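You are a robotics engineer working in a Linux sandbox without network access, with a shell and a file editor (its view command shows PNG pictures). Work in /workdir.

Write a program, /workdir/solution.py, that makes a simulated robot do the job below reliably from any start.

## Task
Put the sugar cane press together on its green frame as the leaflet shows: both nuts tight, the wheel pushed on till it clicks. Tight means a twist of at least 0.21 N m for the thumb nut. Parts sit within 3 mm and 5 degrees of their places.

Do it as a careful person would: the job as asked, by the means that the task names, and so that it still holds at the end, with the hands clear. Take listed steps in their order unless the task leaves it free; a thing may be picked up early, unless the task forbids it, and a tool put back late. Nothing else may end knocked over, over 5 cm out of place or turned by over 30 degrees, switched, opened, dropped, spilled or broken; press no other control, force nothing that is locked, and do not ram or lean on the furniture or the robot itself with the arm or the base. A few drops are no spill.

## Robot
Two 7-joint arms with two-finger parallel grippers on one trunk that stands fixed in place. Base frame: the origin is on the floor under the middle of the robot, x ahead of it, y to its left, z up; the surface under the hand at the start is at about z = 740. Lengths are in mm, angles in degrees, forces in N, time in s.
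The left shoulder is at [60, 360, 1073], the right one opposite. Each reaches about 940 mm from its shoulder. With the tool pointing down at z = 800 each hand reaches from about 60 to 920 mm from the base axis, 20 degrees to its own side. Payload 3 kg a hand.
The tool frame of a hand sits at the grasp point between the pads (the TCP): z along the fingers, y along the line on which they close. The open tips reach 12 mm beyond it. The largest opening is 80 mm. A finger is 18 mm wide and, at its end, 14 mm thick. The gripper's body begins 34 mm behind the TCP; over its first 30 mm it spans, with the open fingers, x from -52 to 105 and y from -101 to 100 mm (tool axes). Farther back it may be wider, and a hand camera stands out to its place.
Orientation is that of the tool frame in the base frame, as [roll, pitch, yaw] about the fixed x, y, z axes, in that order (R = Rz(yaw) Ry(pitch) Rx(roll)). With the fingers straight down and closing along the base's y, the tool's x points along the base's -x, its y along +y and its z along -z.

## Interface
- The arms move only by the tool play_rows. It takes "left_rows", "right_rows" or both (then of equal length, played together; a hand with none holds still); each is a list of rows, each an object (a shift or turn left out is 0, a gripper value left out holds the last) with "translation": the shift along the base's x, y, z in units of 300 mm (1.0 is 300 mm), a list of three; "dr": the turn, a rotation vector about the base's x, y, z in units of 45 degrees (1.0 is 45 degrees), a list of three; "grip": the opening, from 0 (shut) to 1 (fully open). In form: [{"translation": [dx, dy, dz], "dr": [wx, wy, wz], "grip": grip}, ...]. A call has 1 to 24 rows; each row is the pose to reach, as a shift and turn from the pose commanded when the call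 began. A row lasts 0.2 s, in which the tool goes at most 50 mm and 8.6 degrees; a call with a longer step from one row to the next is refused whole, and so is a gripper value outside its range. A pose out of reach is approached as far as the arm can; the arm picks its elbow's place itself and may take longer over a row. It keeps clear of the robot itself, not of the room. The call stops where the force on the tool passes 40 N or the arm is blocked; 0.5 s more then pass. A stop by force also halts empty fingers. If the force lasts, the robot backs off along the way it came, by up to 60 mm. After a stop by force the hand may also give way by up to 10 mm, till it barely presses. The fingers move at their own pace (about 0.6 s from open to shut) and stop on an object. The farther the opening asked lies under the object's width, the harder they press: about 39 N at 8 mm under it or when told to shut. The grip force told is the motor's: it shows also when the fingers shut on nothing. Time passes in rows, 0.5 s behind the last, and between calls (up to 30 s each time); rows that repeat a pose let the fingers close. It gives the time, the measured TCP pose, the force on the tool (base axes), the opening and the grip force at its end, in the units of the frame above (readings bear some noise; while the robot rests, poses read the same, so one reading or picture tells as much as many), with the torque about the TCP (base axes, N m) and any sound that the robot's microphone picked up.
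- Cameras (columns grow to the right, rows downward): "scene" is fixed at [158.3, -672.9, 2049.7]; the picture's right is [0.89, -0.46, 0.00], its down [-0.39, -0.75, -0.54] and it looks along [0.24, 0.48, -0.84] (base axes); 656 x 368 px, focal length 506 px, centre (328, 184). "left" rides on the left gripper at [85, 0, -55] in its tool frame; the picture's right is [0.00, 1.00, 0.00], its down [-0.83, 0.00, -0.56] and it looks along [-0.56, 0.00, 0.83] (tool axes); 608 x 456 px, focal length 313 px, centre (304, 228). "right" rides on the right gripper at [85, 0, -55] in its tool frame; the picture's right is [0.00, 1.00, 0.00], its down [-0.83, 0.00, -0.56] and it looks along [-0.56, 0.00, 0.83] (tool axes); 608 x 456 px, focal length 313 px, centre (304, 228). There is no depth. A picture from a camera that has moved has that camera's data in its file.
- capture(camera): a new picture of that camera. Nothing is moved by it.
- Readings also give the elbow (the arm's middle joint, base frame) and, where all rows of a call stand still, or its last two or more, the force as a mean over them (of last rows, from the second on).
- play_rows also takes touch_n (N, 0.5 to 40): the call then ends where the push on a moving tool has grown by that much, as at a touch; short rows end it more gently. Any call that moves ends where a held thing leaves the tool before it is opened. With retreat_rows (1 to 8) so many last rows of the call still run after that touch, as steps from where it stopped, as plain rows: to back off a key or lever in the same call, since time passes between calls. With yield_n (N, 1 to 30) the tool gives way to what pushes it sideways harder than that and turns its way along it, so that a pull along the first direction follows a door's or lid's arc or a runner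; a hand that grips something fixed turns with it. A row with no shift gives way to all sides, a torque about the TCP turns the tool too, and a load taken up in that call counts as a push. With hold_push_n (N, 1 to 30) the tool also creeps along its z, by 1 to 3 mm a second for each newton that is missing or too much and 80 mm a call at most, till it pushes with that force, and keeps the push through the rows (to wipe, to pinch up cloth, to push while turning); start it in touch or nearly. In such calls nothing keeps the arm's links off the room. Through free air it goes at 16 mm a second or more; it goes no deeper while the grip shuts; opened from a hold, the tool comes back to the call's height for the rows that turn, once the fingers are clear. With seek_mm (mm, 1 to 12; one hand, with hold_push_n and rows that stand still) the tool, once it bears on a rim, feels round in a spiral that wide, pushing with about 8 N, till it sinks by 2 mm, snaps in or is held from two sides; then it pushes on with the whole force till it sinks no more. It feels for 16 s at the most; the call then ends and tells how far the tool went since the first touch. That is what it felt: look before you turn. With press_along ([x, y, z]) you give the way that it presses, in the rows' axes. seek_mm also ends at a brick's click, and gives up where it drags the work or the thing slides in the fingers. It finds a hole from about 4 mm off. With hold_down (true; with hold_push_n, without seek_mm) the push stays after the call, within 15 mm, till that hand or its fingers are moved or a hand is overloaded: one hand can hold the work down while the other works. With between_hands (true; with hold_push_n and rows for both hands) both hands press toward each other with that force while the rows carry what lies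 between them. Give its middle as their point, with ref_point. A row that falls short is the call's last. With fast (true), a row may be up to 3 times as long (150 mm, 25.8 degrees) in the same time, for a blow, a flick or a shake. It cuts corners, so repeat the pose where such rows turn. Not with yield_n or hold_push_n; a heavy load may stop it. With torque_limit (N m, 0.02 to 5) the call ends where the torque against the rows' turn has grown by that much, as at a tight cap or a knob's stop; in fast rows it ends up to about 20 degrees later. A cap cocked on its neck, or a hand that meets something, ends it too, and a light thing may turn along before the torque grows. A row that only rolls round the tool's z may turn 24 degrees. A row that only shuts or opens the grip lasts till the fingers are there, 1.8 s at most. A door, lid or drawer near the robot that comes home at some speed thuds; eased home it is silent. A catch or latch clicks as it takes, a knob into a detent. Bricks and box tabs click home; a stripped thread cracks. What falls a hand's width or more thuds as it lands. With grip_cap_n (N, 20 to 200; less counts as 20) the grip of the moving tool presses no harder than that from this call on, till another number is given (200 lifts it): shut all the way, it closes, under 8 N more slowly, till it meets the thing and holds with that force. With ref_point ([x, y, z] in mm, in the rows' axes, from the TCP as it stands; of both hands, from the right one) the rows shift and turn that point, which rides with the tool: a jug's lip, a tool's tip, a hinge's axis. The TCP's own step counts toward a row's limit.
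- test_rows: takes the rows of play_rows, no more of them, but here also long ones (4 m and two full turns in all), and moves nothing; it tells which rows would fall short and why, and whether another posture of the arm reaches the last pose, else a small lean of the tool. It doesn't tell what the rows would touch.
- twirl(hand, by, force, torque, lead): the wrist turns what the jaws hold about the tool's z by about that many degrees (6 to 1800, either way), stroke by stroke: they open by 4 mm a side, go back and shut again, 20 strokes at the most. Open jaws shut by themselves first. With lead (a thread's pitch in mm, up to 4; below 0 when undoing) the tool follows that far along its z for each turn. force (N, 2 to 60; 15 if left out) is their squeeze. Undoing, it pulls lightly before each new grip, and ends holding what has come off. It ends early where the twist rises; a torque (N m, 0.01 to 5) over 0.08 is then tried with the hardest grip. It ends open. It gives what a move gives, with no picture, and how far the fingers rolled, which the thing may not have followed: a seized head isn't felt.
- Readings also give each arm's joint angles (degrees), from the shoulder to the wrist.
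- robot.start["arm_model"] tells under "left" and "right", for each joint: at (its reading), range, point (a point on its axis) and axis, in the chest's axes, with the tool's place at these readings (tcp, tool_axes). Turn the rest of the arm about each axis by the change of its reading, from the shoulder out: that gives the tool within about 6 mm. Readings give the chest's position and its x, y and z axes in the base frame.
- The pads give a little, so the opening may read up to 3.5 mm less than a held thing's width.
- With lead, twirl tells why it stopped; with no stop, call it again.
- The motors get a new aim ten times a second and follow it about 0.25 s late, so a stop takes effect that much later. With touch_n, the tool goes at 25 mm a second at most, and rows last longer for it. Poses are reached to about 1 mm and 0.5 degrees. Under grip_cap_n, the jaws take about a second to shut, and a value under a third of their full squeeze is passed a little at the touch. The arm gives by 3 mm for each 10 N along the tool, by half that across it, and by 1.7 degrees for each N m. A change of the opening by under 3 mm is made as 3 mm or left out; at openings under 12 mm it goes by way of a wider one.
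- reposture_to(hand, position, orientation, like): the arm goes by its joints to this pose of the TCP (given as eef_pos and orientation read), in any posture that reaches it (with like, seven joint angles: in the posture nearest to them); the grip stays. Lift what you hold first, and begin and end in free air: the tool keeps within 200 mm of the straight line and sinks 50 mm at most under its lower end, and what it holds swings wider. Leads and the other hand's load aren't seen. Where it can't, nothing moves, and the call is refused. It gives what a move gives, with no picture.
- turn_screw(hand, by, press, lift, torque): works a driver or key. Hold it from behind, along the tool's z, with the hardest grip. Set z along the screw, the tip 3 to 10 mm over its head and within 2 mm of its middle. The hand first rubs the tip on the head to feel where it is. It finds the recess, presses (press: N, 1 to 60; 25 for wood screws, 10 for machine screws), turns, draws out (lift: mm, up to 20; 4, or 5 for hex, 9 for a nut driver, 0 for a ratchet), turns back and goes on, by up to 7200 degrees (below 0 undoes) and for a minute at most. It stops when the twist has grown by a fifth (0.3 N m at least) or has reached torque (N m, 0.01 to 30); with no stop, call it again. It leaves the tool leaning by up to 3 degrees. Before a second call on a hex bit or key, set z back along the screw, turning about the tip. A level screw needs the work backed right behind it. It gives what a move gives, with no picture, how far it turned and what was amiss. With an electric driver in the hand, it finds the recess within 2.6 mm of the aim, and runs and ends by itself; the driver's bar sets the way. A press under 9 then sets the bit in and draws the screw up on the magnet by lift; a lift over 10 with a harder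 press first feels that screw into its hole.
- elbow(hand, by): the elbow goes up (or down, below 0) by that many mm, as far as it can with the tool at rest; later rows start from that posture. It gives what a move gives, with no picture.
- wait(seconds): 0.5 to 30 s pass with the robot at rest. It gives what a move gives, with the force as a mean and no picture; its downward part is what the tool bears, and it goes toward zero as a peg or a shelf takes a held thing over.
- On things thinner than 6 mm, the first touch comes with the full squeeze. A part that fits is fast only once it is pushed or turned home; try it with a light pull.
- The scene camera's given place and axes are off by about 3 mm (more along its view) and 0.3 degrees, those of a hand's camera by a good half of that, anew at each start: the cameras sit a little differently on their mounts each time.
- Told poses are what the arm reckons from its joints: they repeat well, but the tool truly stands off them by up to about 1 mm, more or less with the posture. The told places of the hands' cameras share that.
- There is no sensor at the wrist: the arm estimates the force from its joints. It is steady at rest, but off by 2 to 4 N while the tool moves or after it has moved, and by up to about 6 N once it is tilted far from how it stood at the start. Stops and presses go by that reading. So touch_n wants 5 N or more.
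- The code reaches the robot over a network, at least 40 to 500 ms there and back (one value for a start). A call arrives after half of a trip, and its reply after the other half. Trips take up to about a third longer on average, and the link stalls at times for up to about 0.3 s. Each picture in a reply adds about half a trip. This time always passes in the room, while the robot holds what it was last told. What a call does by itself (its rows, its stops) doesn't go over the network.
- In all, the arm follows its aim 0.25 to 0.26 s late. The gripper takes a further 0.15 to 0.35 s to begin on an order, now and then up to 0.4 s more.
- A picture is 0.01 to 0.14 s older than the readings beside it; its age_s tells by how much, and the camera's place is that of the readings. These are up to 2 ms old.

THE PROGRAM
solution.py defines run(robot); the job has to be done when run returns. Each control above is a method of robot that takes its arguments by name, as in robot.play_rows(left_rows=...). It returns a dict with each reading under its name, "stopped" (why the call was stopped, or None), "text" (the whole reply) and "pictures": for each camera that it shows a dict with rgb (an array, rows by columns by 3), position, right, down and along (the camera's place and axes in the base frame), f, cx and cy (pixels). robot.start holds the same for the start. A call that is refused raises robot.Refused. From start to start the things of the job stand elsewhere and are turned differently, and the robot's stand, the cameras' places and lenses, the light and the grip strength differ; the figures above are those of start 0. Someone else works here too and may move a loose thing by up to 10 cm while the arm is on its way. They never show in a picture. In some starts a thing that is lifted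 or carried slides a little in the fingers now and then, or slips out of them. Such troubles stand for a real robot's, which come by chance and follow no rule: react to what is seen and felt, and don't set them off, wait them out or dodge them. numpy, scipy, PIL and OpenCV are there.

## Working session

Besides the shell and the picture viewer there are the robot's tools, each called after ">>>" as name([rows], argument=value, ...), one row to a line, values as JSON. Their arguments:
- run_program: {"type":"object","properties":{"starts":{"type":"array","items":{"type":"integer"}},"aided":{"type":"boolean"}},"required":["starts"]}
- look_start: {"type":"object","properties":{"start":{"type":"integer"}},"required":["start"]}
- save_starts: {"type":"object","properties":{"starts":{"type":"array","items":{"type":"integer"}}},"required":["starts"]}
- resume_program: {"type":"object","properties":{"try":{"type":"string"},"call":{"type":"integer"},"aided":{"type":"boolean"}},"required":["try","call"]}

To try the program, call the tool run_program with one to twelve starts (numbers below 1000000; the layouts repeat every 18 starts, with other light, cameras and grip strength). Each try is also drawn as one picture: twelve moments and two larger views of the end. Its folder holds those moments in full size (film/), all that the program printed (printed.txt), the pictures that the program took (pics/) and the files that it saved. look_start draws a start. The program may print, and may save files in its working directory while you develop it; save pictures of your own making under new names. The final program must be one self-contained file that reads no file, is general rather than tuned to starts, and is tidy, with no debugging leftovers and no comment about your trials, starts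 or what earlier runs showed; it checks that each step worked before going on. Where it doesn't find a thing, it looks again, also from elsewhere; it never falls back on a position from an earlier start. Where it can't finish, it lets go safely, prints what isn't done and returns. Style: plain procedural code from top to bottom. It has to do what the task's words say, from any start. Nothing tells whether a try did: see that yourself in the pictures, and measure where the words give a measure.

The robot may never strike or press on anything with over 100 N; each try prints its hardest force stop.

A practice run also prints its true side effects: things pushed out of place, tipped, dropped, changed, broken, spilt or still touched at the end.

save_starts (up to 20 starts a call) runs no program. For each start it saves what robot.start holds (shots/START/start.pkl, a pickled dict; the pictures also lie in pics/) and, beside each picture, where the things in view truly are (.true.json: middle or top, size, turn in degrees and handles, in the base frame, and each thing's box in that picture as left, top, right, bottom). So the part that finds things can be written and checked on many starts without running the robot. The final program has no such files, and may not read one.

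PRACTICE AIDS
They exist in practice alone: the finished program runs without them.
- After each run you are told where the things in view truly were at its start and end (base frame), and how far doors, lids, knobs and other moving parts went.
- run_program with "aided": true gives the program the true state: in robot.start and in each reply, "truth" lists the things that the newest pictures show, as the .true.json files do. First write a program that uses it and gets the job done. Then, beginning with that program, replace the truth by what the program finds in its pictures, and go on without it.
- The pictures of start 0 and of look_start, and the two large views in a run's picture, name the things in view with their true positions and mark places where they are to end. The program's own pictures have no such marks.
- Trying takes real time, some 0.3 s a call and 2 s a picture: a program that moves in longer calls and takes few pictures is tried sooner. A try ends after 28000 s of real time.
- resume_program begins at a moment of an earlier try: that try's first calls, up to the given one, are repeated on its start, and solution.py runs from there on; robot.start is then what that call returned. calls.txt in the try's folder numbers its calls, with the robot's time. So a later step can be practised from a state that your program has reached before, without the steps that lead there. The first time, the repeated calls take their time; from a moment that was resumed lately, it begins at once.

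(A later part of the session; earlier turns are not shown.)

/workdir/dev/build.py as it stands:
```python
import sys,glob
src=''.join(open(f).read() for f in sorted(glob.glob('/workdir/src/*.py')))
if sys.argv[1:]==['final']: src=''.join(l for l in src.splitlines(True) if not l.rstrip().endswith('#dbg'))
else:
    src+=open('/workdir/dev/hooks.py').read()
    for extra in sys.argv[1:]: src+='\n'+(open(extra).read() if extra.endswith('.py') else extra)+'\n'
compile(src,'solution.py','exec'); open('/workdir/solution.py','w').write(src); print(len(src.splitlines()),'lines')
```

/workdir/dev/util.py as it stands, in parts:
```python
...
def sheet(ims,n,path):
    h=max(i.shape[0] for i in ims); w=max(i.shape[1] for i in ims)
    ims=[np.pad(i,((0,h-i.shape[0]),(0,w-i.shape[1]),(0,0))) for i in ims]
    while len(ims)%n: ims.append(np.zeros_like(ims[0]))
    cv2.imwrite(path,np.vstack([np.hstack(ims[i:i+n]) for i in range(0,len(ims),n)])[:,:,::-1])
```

```bash
cd /workdir; cat > dev/sh.py <<'EOF'
import sys,glob,cv2,numpy as np
sys.path.insert(0,'/workdir/dev')
from util import sheet
d=glob.glob(f'/workdir/runs/{sys.argv[1]}*')[0]; n=int(sys.argv[2]); sc=float(sys.argv[3])
ims=[]
for k in sys.argv[4:]:
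    im=cv2.resize(cv2.imread(f'{d}/v{int(k):03d}.jpg')[:,:,::-1],None,fx=sc,fy=sc,interpolation=cv2.INTER_AREA).copy(); cv2.putText(im,k,(5,18),0,.6,(255,255,0),2); ims.append(im)
sheet(ims,n,'/tmp/a.png')
EOF
cut -c1-190 runs/010_start8/printed.txt | sed -n '18,46p'; ls runs/010_start8; python dev/sh.py 010 3 0.6 16 18 22 25 29 31
```

```text
[12 20s] found nut [ 432.4 -194.2  741.1] 0.75
[12 20s] found nut [434.4  72.1 741.2] 0.69
[12 20s] found bronze bearing [440.9 -53.8 740.8] 0.66
[12 20s] found bronze bearing [ 667.  -151.6  741.3] 0.61
[12 20s] found nylon bearing [ 516.8 -186.4  741. ] 0.8
[12 20s] found nylon bearing [ 437.5 -131.5  741.6] 0.71
[12 20s] PLAN pan l#2 c1.8 o14 b110 t0 > l#2 c2.4 o14 b110 t0 cpu54
[13 52s]    play_rows left {} [614.2, 234.5, 1077.1] F [2.7, 0.0, 1.9] w 15.6 [  6.  27.   5.  78.   4. 108.  12.]
[14 55s]    reposture_to left {} [499.2, 194.8, 872.4] F [1.2, 0.6, 1.3] w 15.6 [ 13.   8.   7. 144.  -2.  29.  23.]
[15 55s]   again pan [-1.4  2.6 -2.   0.   0.2 -0.2] 0.83 true[ 1.2 -0.6  0.8] tilt0
[16 60s]    play_rows left {'touch_n': 7.0} [498.7, 197.2, 792.2] F [1.3, 0.0, -0.5] w 15.6 [ 12.  20.   7. 142.  -7.  17.  26.]
[17 60s]   again pan [ 0.1  0.2 -0.5  0.1  0.2 -0. ] 0.79 true[ 1.1 -0.7  1.3] tilt0
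[18 64s]    play_rows left {'touch_n': 7.0} [498.3, 196.8, 759.6] F [3.3, 0.1, 0.1] w 15.6 [ 14.  26.   5. 141.  -8.  13.  27.]
[19 65s]    play_rows left {} [498.2, 197.3, 759.6] F [2.8, -0.4, 0.1] w 3.1 [ 14.  26.   5. 141.  -9.  14.  28.]
[20 67s]    play_rows left {} [498.6, 197.2, 819.3] F [2.0, 0.2, -3.0] w 3.1 [ 11.  16.   8. 143.  -5.  21.  25.]
[21 67s]   hold pan [ 0.4 -0.   0.7 -0.6  1.6 -0.7] 0.68 true[2.4 0.5 1.4] tilt0
[22 70s]    reposture_to left {} [498.8, 197.7, 999.9] F [2.8, -1.0, -1.7] w 3.1 [ 11.  -8.   9. 139.   2.  49.  19.]
[23 72s]    reposture_to left {} [505.1, -10.9, 1027.2] F [0.5, 1.4, -0.6] w 3.1 [ 21.   8.  19. 115.  -3.  58. -48.]
[24 74s]    reposture_to left {} [505.8, -10.8, 947.8] F [2.7, 0.3, 1.0] w 3.1 [ 25.  15.  15. 119.  -5.  47. -46.]
[25 74s]   hold pan [ 0.1 -0.   0.4 -0.   0.8  0.1] 0.72 true[ 1.5 -1.5  1.9] tilt0
[25 74s]    frame [-1.1  0.8 -1.3] [-0.1  0.1 -0.4] 0.65
[26 76s]    play_rows left {'touch_n': 7.0} [505.7, -10.5, 947.1] F [0.7, 0.5, 0.3] w 3.1 [ 23.  14.  16. 120.  -2.  45. -50.]
[27 76s]   hold pan [-0.6  0.   0.2  0.2 -1.3 -0.2] 0.76 true[ 1.4 -0.9  2.4] tilt3
[27 76s]    frame [-0.5  0.9 -1.5] [-0.   0.1 -0.4] 0.62
[28 77s]    play_rows left {'touch_n': 7.0} [504.9, -10.5, 946.9] F [1.0, 0.9, -1.7] w 3.1 [ 24.  14.  16. 120.  -4.  46. -49.]
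[29 77s]   hold pan [ -5.9  -0.1  -4.5   0.  -12.7   0.1] 0.72 true[ 1.6  6.6 -2.9] tilt1
[29 77s]    frame [-0.6  0.8 -1. ] [ 0.   0.3 -0.4] 0.57
[30 80s]    play_rows left {'touch_n': 7.0} [505.7, -2.8, 945.0] F [1.1, -1.0, -1.4] w 3.1 [ 28.  18.  14. 114. -14.  58. -40.]
[31 80s]   hold pan [0.  0.1 0.1 0.1 0.1 0. ] 0.68 true[ 1.   6.5 -1.2] tilt11
calls.txt
film
film.png
h021.pkl
h025.pkl
h027.pkl
h029.pkl
h031.pkl
pics
printed.txt
solution.py
v015.jpg
v017.jpg
v021.jpg
v025.jpg
v027.jpg
v029.jpg
v031.jpg[ WARN:0@0.013] global loadsave.cpp:275 findDecoder imread_('/workdir/runs/010_start8/v016.jpg'): can't open/read file: check file path/integrity
Traceback (most recent call last):
  File "/workdir/dev/sh.py", line 7, in <module>
    im=cv2.resize(cv2.imread(f'{d}/v{int(k):03d}.jpg')[:,:,::-1],None,fx=sc,fy=sc,interpolation=cv2.INTER_AREA).copy(); cv2.putText(im,k,(5,18),0,.6,(255,255,0),2); ims.append(im)
                  ~~~~~~~~~~~~~~~~~~~~~~~~~~~~~~~~~~~~^^^^^^^^^^
TypeError: 'NoneType' object is not subscriptable
```

View /tmp/a.png

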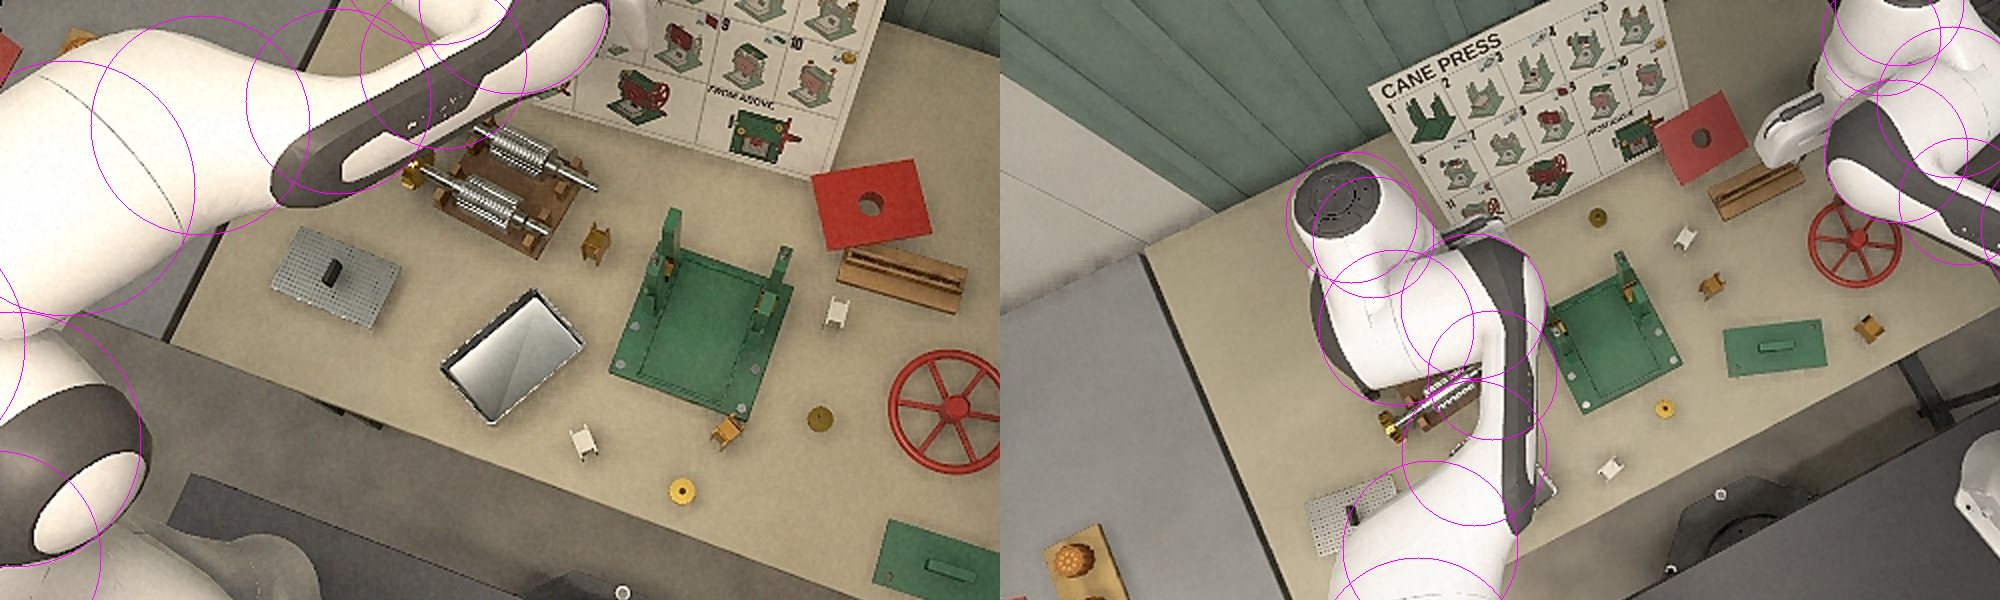

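```bash
cd /workdir && wc -l src/*.py && ls dev runs
```

```text
  142 src/10_geometry.py
   85 src/20_models.py
   49 src/25_kinds.py
  105 src/30_fit.py
  146 src/35_search.py
   49 src/40_arm.py
   89 src/42_hand.py
   66 src/45_grips.py
   90 src/50_room.py
  178 src/55_plan.py
   92 src/60_moves.py
  122 src/65_look.py
  138 src/70_handle.py
   37 src/90_run.py
 1388 total
dev:
build.py
dv.py
dv2.py
e1.py
e2.py
e3.py
e4.py
e5.py
frame.pkl
hooks.py
known0.pkl
known1.pkl
known10.pkl
known11.pkl
known12.pkl
known13.pkl
known14.pkl
known15.pkl
known16.pkl
known17.pkl
known2.pkl
known3.pkl
known4.pkl
known5.pkl
known6.pkl
known7.pkl
known8.pkl
known9.pkl
lib0.py
m_fing.py
m_frame.py
m_parts.py
m_parts2.py
sh.py
t1.py
t2.py
t3.py
t_cal.py
t_dbg.py
t_dbg2.py
t_dbg3.py
t_gap.py
t_ik.py
t_plan.py
t_rail.py
t_search.py
truth.py
util.py
v_arm.py
v_hand.py
v_miss.py
v_miss2.py
v_miss3.py

runs:
002_start1
003_start1
004_start1
005_start1
006_start1
007_start18
007_start19
008_start20
008_start21
008_start22
008_start23
008_start24
008_start25
008_start26
008_start27
009_start28
009_start29
009_start30
009_start31
009_start32
009_start33
009_start34
009_start35
010_start8
```

```bash
cd /workdir && cat src/10_geometry.py src/20_models.py src/25_kinds.py src/30_fit.py
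```

```text
import itertools

import cv2
import numpy as np
from scipy.spatial import ConvexHull, cKDTree
from scipy.spatial.transform import Rotation


# ---------------------------------------------------------------- poses (4 x 4 matrices, mm and degrees)

def shift(x=0.0, y=0.0, z=0.0):
    pose = np.eye(4)
    pose[:3, 3] = x, y, z
    return pose


def turn(x=0.0, y=0.0, z=0.0):
    """The turn by the rotation vector (x, y, z)."""
    pose = np.eye(4)
    pose[:3, :3] = cv2.Rodrigues(np.radians([x, y, z]).astype(float))[0]
    return pose


def inverse(pose):
    back = np.eye(4)
    back[:3, :3] = pose[:3, :3].T
    back[:3, 3] = -pose[:3, :3].T @ pose[:3, 3]
    return back


def apply(pose, points):
    return np.asarray(points, float) @ pose[:3, :3].T + pose[:3, 3]


def turn_vector(pose):
    return Rotation.from_matrix(pose[:3, :3]).as_rotvec(degrees=True)


def apart(a, b):
    """How far two poses are apart: (mm, degrees)."""
    return np.linalg.norm(a[:3, 3] - b[:3, 3]), np.linalg.norm(turn_vector(inverse(a) @ b))


def heading(pose):
    return np.degrees(np.arctan2(pose[1, 0], pose[0, 0]))


def unit(vectors):
    return vectors / (np.linalg.norm(vectors, axis=-1, keepdims=True) + 1e-12)


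# ---------------------------------------------------------------- shapes: unions of convex solids

def box(xs, ys, zs):
    return np.array(list(itertools.product(xs, ys, zs)), float)


def lathe(profile, axis=2, at=(0, 0, 0), sides=24):
    """Corner points of a convex turned solid; the profile lists (radius, place along the axis)."""
    angles = np.arange(sides) * 2 * np.pi / sides
    rings = [np.c_[r * np.cos(angles), r * np.sin(angles), np.full(sides, h)] for r, h in profile]
    return np.roll(np.vstack(rings), axis + 1, axis=1) + at


def rounded(half_x, half_y, radius, z):
    """Corner points of a level rectangle with rounded corners."""
    arc = lathe([(radius, z)], sides=16)
    return np.vstack([arc + (sx * (half_x - radius), sy * (half_y - radius), 0) for sx in (1, -1) for sy in (1, -1)])


def rings(profile, axis=2, at=(0, 0, 0), count=20):
    """Edge samples round the inner corners of a turned profile, which has the material on its left."""
    out, up, rows = lathe([(1, 0)], axis, sides=count), np.eye(3)[axis], []
    normals = [out * dh - up * dr for dr, dh in unit(np.diff(profile, axis=0))]
    for (r, h), before, after in zip(profile[1:], normals, normals[1:]):
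        rows.append(np.hstack([out * r + up * h + at, np.cross(up, out), before, after]))
    return np.vstack(rows)


def hole(radius, height, facing=1, **place):
    """Edge samples of a hole's rim on a face."""
    return rings([(radius + 1, height), (radius, height), (radius, height - facing)][::facing], **place)


def planes_of(points):
    planes = ConvexHull(points).equations
    return planes[np.unique(planes.round(4) + 0.0, axis=0, return_index=True)[1]]


def depth_in(solids, points):
    """For each point, how deep it lies in the solid that it is deepest in (below 0: outside all)."""
    return np.max([-(points @ s[:, :3].T + s[:, 3]).max(1) for s in solids], axis=0)


def hull_edges(points, spacing):
    """Samples of a convex solid's edges, as rows of point, tangent and the normals of the two faces."""
    hull = ConvexHull(points)
    normals, rows = hull.equations[:, :3], []
    for i, neighbours in enumerate(hull.neighbors):
        for k, j in enumerate(neighbours):
            if j > i and normals[i] @ normals[j] < 0.9999:
                a, b = points[np.delete(hull.simplices[i], k)]
                count = max(1, round(np.linalg.norm(b - a) / spacing))
                along = (np.arange(count)[:, None] + 0.5) / count
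                rows.append(np.hstack([a + along * (b - a), np.tile(np.r_[unit(b - a), normals[i], normals[j]], (count, 1))]))
    return np.vstack(rows)


def hull_skin(points, spacing):
    """Points spread over a convex solid's faces."""
    patches = []
    for corners in points[ConvexHull(points).simplices]:
        count = int(np.ptp(corners, axis=0).max() / spacing * 1.5) + 1
        u, v = np.triu_indices(count + 1)
        patches.append(np.c_[u, v - u, count - v] / count @ corners)
    skin = np.vstack(patches)
    return skin[np.unique((skin / spacing).round(), axis=0, return_index=True)[1]]


def shape(pieces, spacing, marks=(), bare=()):
    """A thing's model: convex solids, points on their skin, and samples of the edges that a camera can see.
    marks are further edges, bare are further solids whose own edges don't show."""
    solids = [planes_of(p) for p in [*pieces, *bare]]
    edges = np.vstack([np.empty((0, 12))] + [hull_edges(p, spacing) for p in pieces])
    point, first, second = edges[:, :3], edges[:, 6:9], edges[:, 9:]
    keep = depth_in(solids, point + 0.1 * unit(first + second)) < 0.05
    for face, other in ((first, second), (second, first)):
        onward = point + 0.4 * unit(other - face * (face * other).sum(1, keepdims=True))
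        keep &= (depth_in(solids, onward - 0.02 * face) < 0) | (depth_in(solids, onward + 0.02 * face) > 0)
    edges = np.vstack([edges[keep], *marks])
    skin = np.vstack([hull_skin(p, 1.4 * spacing) for p in [*pieces, *bare]])
    skin = skin[depth_in(solids, skin) < 0.1]
    corners = np.vstack([*pieces, *bare])
    corners = corners[ConvexHull(corners).vertices]
    middle = (corners.min(0) + corners.max(0)) / 2
    return dict(pieces=[*pieces, *bare], solids=solids, edges=edges, corners=corners, skin=np.vstack([skin, corners]),
                middle=middle, radius=np.linalg.norm(corners - middle, axis=1).max())


def thinned(rows, count):
    """At most so many of the rows, evenly picked."""
    return rows[np.unique(np.arange(count) * len(rows) // count)] if len(rows) else rows


# ---------------------------------------------------------------- the press and its parts
# The frame's axes: the origin is on the table under the middle of the rollers, x points away from the guard's side,
# y toward the gears, z up. Each part's axes are the frame's when it is in place, but for the wheel's (z along its hub).

BOTH = (1, -1)


def frame_shape():
    pieces = [box((-121.5, 55.7), (-87.5, 87.5), (0, 10)), box((-115.4, -113), (-50.5, 50.5), (10, 16.5)),
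              box((41, 43.4), (-50.5, 50.5), (10, 16.5))]
    for s in BOTH:
        side, bush = (s * 56.3, s * 69.7), (s * 52.5, s * 73.5)
        pieces += [box((-115.4, 43.4), (s * 50.5, s * 52.9), (10, 16.5)), box((-39.7, 39.7), side, (10, 69.5)),
                   box((-12.6, 12.6), bush, (69.5, 76)), box((-46.3, -39.7), (s * 66, s * 69.7), (54.5, 114)),
                   np.vstack([box((-50.6, -46.3), side, (54.5, 114)), box((-50.6, -49.4), side, (119,))]),
                   lathe([(4, 164), (4, 186.5), (2.8, 188)], at=(-s * 26, s * 63, 0), sides=16)]
        pieces += [lathe([(6.2, 10), (6.2, 15)], at=(x, s * 76, 0), sides=6) for x in (-110, -60)]
        for t in BOTH:
            pieces += [np.vstack([box((t * 12.6, t * 39.7), side, (69.5, 161)), box((t * 15.6, t * 39.7), side, (164,))]),
                       box((t * 8.5, t * 12.6), bush, (76, 85))]
    return shape(pieces, 3)


def pan_shape():
    walls = [box((s * 72.5, s * 74), (-44, 44), (0, 29.8)) for s in BOTH] + [box((-70, 70), (s * 46.3, s * 47.8), (0, 29.8)) for s in BOTH]
    rim = hull_edges(np.vstack([rounded(74.2, 48.1, 7.5, 30), rounded(74.2, 48.1, 7.5, 0)]), 3)
    return shape([], 3, [rim[rim[:, 2] > 1]], walls + [box((-72, 72), (-46, 46), (0, 1.5))])


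def strainer_shape():
    legs = [box((-57, 57), (s * 37.5, s * 39.5), (0, 10.5)) for s in BOTH]
    return shape([box((-69, 69), (-43, 43), (10.5, 12.8)), box((-3.9, 3.9), (-15.7, 15.7), (12.8, 36))], 3, bare=legs)


def roller_shape(end, tip=()):
    profiles = [[(24.3, -35), (24.3, 35)], [(8, -52), (12, -48.5), (12, 48.5), (8, 52)], [(8, -end), (8, 98)],
                [(26, 98), (26, 111.5)], *tip]
    return shape([lathe(profile, 1) for profile in profiles], 3)


def bearing_shape(height, notch, floor):
    pieces = [box((-12, 12), (-10.5, 10.5), (notch, floor))]
    for s in BOTH:
        pieces += [box((s * 8.5, s * 12), (-10.5, 10.5), (0, height))]
        pieces += [box((s * 12, s * 18), (t * 7.6, t * 10.5), (0, height)) for t in BOTH]
    return shape(pieces, 2)


def guard_shape():
    rims = [hole(16, 2.5, axis=0, count=30), rings([(16, -20), (16, -24.5), (19, -24.5), (19, -20)], 0, count=30)]
    model = shape([box((-2.5, 2.5), (-65, 65), (-50, 50))], 3, rims, [lathe([(18.8, -2.5), (18.8, -24.5)], 0)])
    return dict(model, skin=np.vstack([model["skin"][np.hypot(*model["skin"][:, 1:].T) > 16], rims[0][:, :3]]))


def plate_shape():
    holes = [hole(5, 8, at=(-s * 26, s * 63, 0)) for s in BOTH]
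    return shape([box((-38, 38), (-78, 78), (0, 8)), box((-7, 7), (-28, 28), (8, 28))], 3, holes)


def nut_shape():
    return shape([lathe([(14.6, 5), (14.6, 16)], sides=30), lathe([(8.8, 0), (8.8, 5)])], 2, [hole(4.2, 16), hole(4.2, 0, -1)])


def wheel_shape():
    pieces = [lathe([(15.1, 0), (15.1, 30), (11.1, 34)]), lathe([(7, 11), (11, 35), (11, 52), (8, 64)], at=(70, 0, 0))]
    pieces += [apply(turn(z=60 * k), lathe([(3.8, 13), (3.8, 66)], 0, (0, 0, 5.8), 12)) for k in range(6)]
    rim = [apply(turn(z=20 * k), lathe([(5, -13), (5, 13)], 1, (69.5, 0, 5.8), 8)) for k in range(18)]
    round_it = np.radians(np.arange(0, 391, 30))
    return shape(pieces, 4, [rings(np.c_[70 + 5.7 * np.cos(round_it), 5.8 + 5.7 * np.sin(round_it)], count=72)], rim)


def rest_shape():
    horns = [box((x + t * 10.3, x + t * 26), (s * 58, s * 68), (6, 38)) for x in (39, -39) for s in BOTH for t in BOTH]
    return shape([box((-66, 66), (-75, 75), (0, 6)), *horns], 4)


def stand_shape():
    return shape([box((-30, 30), (-75, 75), (0, 10))] + [box((s * 3.1, s * 8.4), (-70, 70), (10, 27)) for s in BOTH], 4)


def leaflet_shape():
    sheet = np.vstack([box((-97, -94), (-210, 210), (4,)), box((51, 54), (-210, 210), (265,))])
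    return shape([sheet], 7, bare=[np.vstack([box((-90, 96), (-200, 200), (0,)), box((20,), (-200, 200), (190,))])])


def resting(model, tip=np.eye(4), height=0.0):
    """The pose of a thing that is tipped like this and lies on the table (or so far above it), over the origin."""
    x, y, _ = apply(tip, model["middle"])
    return shift(-x, -y, height - apply(tip, model["corners"])[:, 2].min()) @ tip


def kind(model, colour, alike=(), tips=(), lies=((np.eye(4), 0),), play=0.0, accent=None, faces_robot=False):
    """alike: the turns that leave it looking the same. lies: how it usually lies, as (tip, height over the table);
    tips: how it may lie after a fall. play: how many degrees and mm it may be off such a pose.
    accent: a second colour and the places that have it."""
    rests = [resting(model, *lie) for lie in lies]
    sizes = [ConvexHull(piece).area for piece in model["pieces"]]
    places = np.vstack([thinned(hull_skin(0.6 * piece + 0.4 * piece.mean(0), 3), 1 + int(60 * size / sum(sizes)))
                        for piece, size in zip(model["pieces"], sizes)])
    if accent:
        places = places[np.linalg.norm(places - accent[1].mean(0), axis=1) > 22]
    return dict(model=model, colour=colour, paint=[(colour, places)] + [accent] * bool(accent), alike=[np.eye(4), *alike],
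                rests=rests, falls=rests + [resting(model, tip) for tip in tips], play=play, faces_robot=faces_robot)


def catalogue():
    half, gear = turn(z=180), lathe([(19, 105)], 1, sides=12)
    over = shift(z=24) @ turn(x=180) @ shift(z=-24)
    down, up = turn(y=-90), turn(y=90)
    guard_lies = [(down, 0), (turn(y=20) @ down, 0), (turn(x=18) @ down, 0), (up, 0), (up, 25), (turn(y=15) @ up, 0),
                  (turn(x=15) @ up, 0), (np.eye(4), 0), (np.eye(4), 10)]
    on_rest, rolled = [(np.eye(4), 10)], [turn(y=a) for a in range(15, 360, 15)]
    return {
        "frame": kind(frame_shape(), "green", faces_robot=True),
        "leaflet": kind(leaflet_shape(), "pale", faces_robot=True),
        "rest": kind(rest_shape(), "wood", alike=[half]),
        "stand": kind(stand_shape(), "wood", alike=[half]),
        "pan": kind(pan_shape(), "pale", alike=[half]),
        "strainer": kind(strainer_shape(), "pale", alike=[half]),
        "plain roller": kind(roller_shape(81), "pale", rolled, [np.eye(4)], on_rest, accent=("brass", gear)),
        "drive roller": kind(roller_shape(85, [[(4, -106), (6, -103), (6, -85)]]), "pale", rolled, [np.eye(4)], on_rest,
                             accent=("dark", gear)),
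        "bronze bearing": kind(bearing_shape(48, 7, 41), "brass", [half, over, half @ over], [turn(x=90), turn(y=90)]),
        "nylon bearing": kind(bearing_shape(29, 9, 29), "pale", [half], [turn(x=90), turn(y=90), turn(x=180)]),
        "guard": kind(guard_shape(), "red", alike=[turn(x=180)], lies=guard_lies, tips=[turn(x=90)], play=12),
        "top plate": kind(plate_shape(), "green", alike=[half]),
        "nut": kind(nut_shape(), "brass", [turn(z=a) for a in range(30, 360, 30)], [turn(x=180), turn(x=90)]),
        "wheel": kind(wheel_shape(), "red", accent=("wood", lathe([(5, 45), (5, 60)], at=(70, 0, 0), sides=6))),
    }


KINDS = catalogue()


# ---------------------------------------------------------------- fitting shapes to pictures

def project(view, points):
    local = apply(inverse(view["pose"]), points)
    return local[..., :2] / np.maximum(local[..., 2:], 1.0) * view["f"] + view["centre"]


def sample(image, pixels, border=cv2.BORDER_REPLICATE):
    """The image's values at these pixels, which are given as rows x columns x 2."""
    return cv2.remap(image, pixels.astype(np.float32), None, cv2.INTER_LINEAR, borderMode=border)


def silhouette(view, pieces, pose, margin):
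    """The pixels that these convex pieces cover, with a margin."""
    mask = np.zeros(view["tone"].shape[:2], np.uint8)
    for piece in pieces:
        cv2.fillConvexPoly(mask, cv2.convexHull(project(view, apply(pose, piece)).round().astype(np.int32)), 1)
    return cv2.dilate(mask, np.ones((2 * margin + 1,) * 2, np.uint8))


def hidden(model, eye, points):
    """Which points the model hides from the eye (all in the model's axes)."""
    covered = np.zeros(len(points), bool)
    near = np.linalg.norm(np.cross(unit(points - eye), model["middle"] - eye), axis=1) < model["radius"]
    if near.any():
        planes, firsts = np.vstack(model["solids"]), np.cumsum([0] + [len(s) for s in model["solids"][:-1]])
        at_point = planes[:, :3] @ points[near].T + planes[:, 3:] + 0.3
        change = (planes[:, :3] @ eye + planes[:, 3] + 0.3)[:, None] - at_point + 1e-9
        enter = np.maximum.reduceat(np.where(change < 0, -at_point / change, 0), firsts)
        leave = np.minimum.reduceat(np.where(change > 0, -at_point / change, 1), firsts)
        covered[near] = (enter.clip(0) < leave.clip(None, 1)).any(0)
    return covered


def visible_edges(model, pose, view, others=()):
    """Points and tangents of the model's edges that the view shows; others lists (model, pose) that may hide them."""
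    edges, eye = model["edges"], apply(inverse(pose), view["pose"][:3, 3])
    ray = unit(eye - edges[:, :3])
    first, second = (ray * edges[:, 6:9]).sum(1), (ray * edges[:, 9:]).sum(1)
    sharp = (edges[:, 6:9] * edges[:, 9:]).sum(1) < 0.8
    shown = np.where(sharp, np.maximum(first, second) > 0.05, first * second < 0)
    edges = edges[shown & (np.abs((ray * edges[:, 3:6]).sum(1)) < 0.97)]
    pixels = project(view, apply(pose, edges[:, :3])).round().astype(int)
    height, width = view["blind"].shape
    inside = ((pixels > 3) & (pixels < (width - 4, height - 4))).all(1)
    edges = edges[inside][view["blind"][pixels[inside, 1], pixels[inside, 0]] == 0]
    for other, other_pose in [(model, pose), *others]:
        to_other = inverse(other_pose)
        edges = edges[~hidden(other, apply(to_other, view["pose"][:3, 3]), apply(to_other @ pose, edges[:, :3]))]
    return edges[:, :3], edges[:, 3:6]


def match_edges(view, pose, points, tangents, reach):
    """Looks across each edge point for the picture's nearest clear edge: normals, offsets, strengths."""
    pixels = project(view, apply(pose, points))
    along = unit(project(view, apply(pose, points + 0.5 * tangents)) - pixels)
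    normals = np.c_[-along[:, 1], along[:, 0]]
    steps = np.arange(-reach - 1.5, reach + 1.51, 0.5)
    line = pixels[:, None] + steps[None, :, None] * normals[:, None]
    colours = sum(sample(view["tone"], line + side * along[:, None]) for side in (-1.3, 0, 1.3)) / 3
    slope = np.linalg.norm(colours[:, 4:] - colours[:, :-4], axis=2)
    steps, left, middle, right = steps[3:-3], slope[:, :-2], slope[:, 1:-1], slope[:, 2:]
    merit = np.where((middle >= left) & (middle > right), middle / (middle + 25), 0) * np.exp(-(steps / reach) ** 2)
    row, best = np.arange(len(points)), merit.argmax(1)
    left, middle, right = left[row, best], middle[row, best], right[row, best]
    offsets = steps[best] + (0.25 * (right - left) / np.maximum(2 * middle - left - right, 1e-3)).clip(-0.5, 0.5)
    return normals, offsets, np.where(merit[row, best] > 0, middle ** 2 / (middle ** 2 + 12 ** 2), 0)


def pixel_rates(view, pivot, points, normals):
    """How points (in the pivot's axes) move along their normals in the picture, per mm and degree about the pivot."""
    to_camera = inverse(view["pose"]) @ pivot
    local = apply(to_camera, points)
    rate = np.c_[normals, -(normals * local[:, :2]).sum(1) / local[:, 2]] * view["f"] / local[:, 2:] @ to_camera[:3, :3]
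    return np.hstack([rate, np.radians(np.cross(points, rate))])


def fit(model, pose, views, freedom, reaches=(6, 4, 3, 2, 1.5), others=(), pivot=None):
    """Lays the model's edges on those of the pictures. freedom tells how far the pose may be off, along and about
    the pivot's axes (if none is given: the base's, at the model's middle). Gives the pose and the share of edge
    points that found an edge."""
    pivot = shift(*apply(pose, model["middle"])) if pivot is None else pivot
    local, moved, stiffness, share = inverse(pivot) @ pose, np.eye(4), 1 / np.maximum(freedom, 1e-4) ** 2, 0.0
    for reach in reaches:
        rates, offsets, strengths = [], [], []
        for view in views:
            points, tangents = visible_edges(model, pose, view, others)
            if len(points):
                normals, offset, strength = match_edges(view, pose, points, tangents, reach)
                rates.append(pixel_rates(view, pivot @ moved, apply(local, points), normals))
                offsets.append(offset)
                strengths.append(strength)
        if sum(map(len, offsets)) < 12:
            return pose, 0.0
        rates, offsets, strengths = np.vstack(rates), np.hstack(offsets), np.hstack(strengths)
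        gone, step = np.r_[moved[:3, 3], turn_vector(moved)], np.zeros(6)
        for width in (1.0, 0.6, 0.4, 0.3, 0.3):
            weights = strengths / (1 + ((offsets - rates @ step) / (width * reach)) ** 2) ** 2 / 2
            step = np.linalg.solve(rates.T * weights @ rates + np.diag(stiffness), rates.T * weights @ offsets - stiffness * gone)
        moved = moved @ shift(*step[:3]) @ turn(*step[3:])
        pose = pivot @ moved @ local
        share = np.mean(strengths * np.exp(-(offsets - rates @ step) ** 2))
    return pose, share
```

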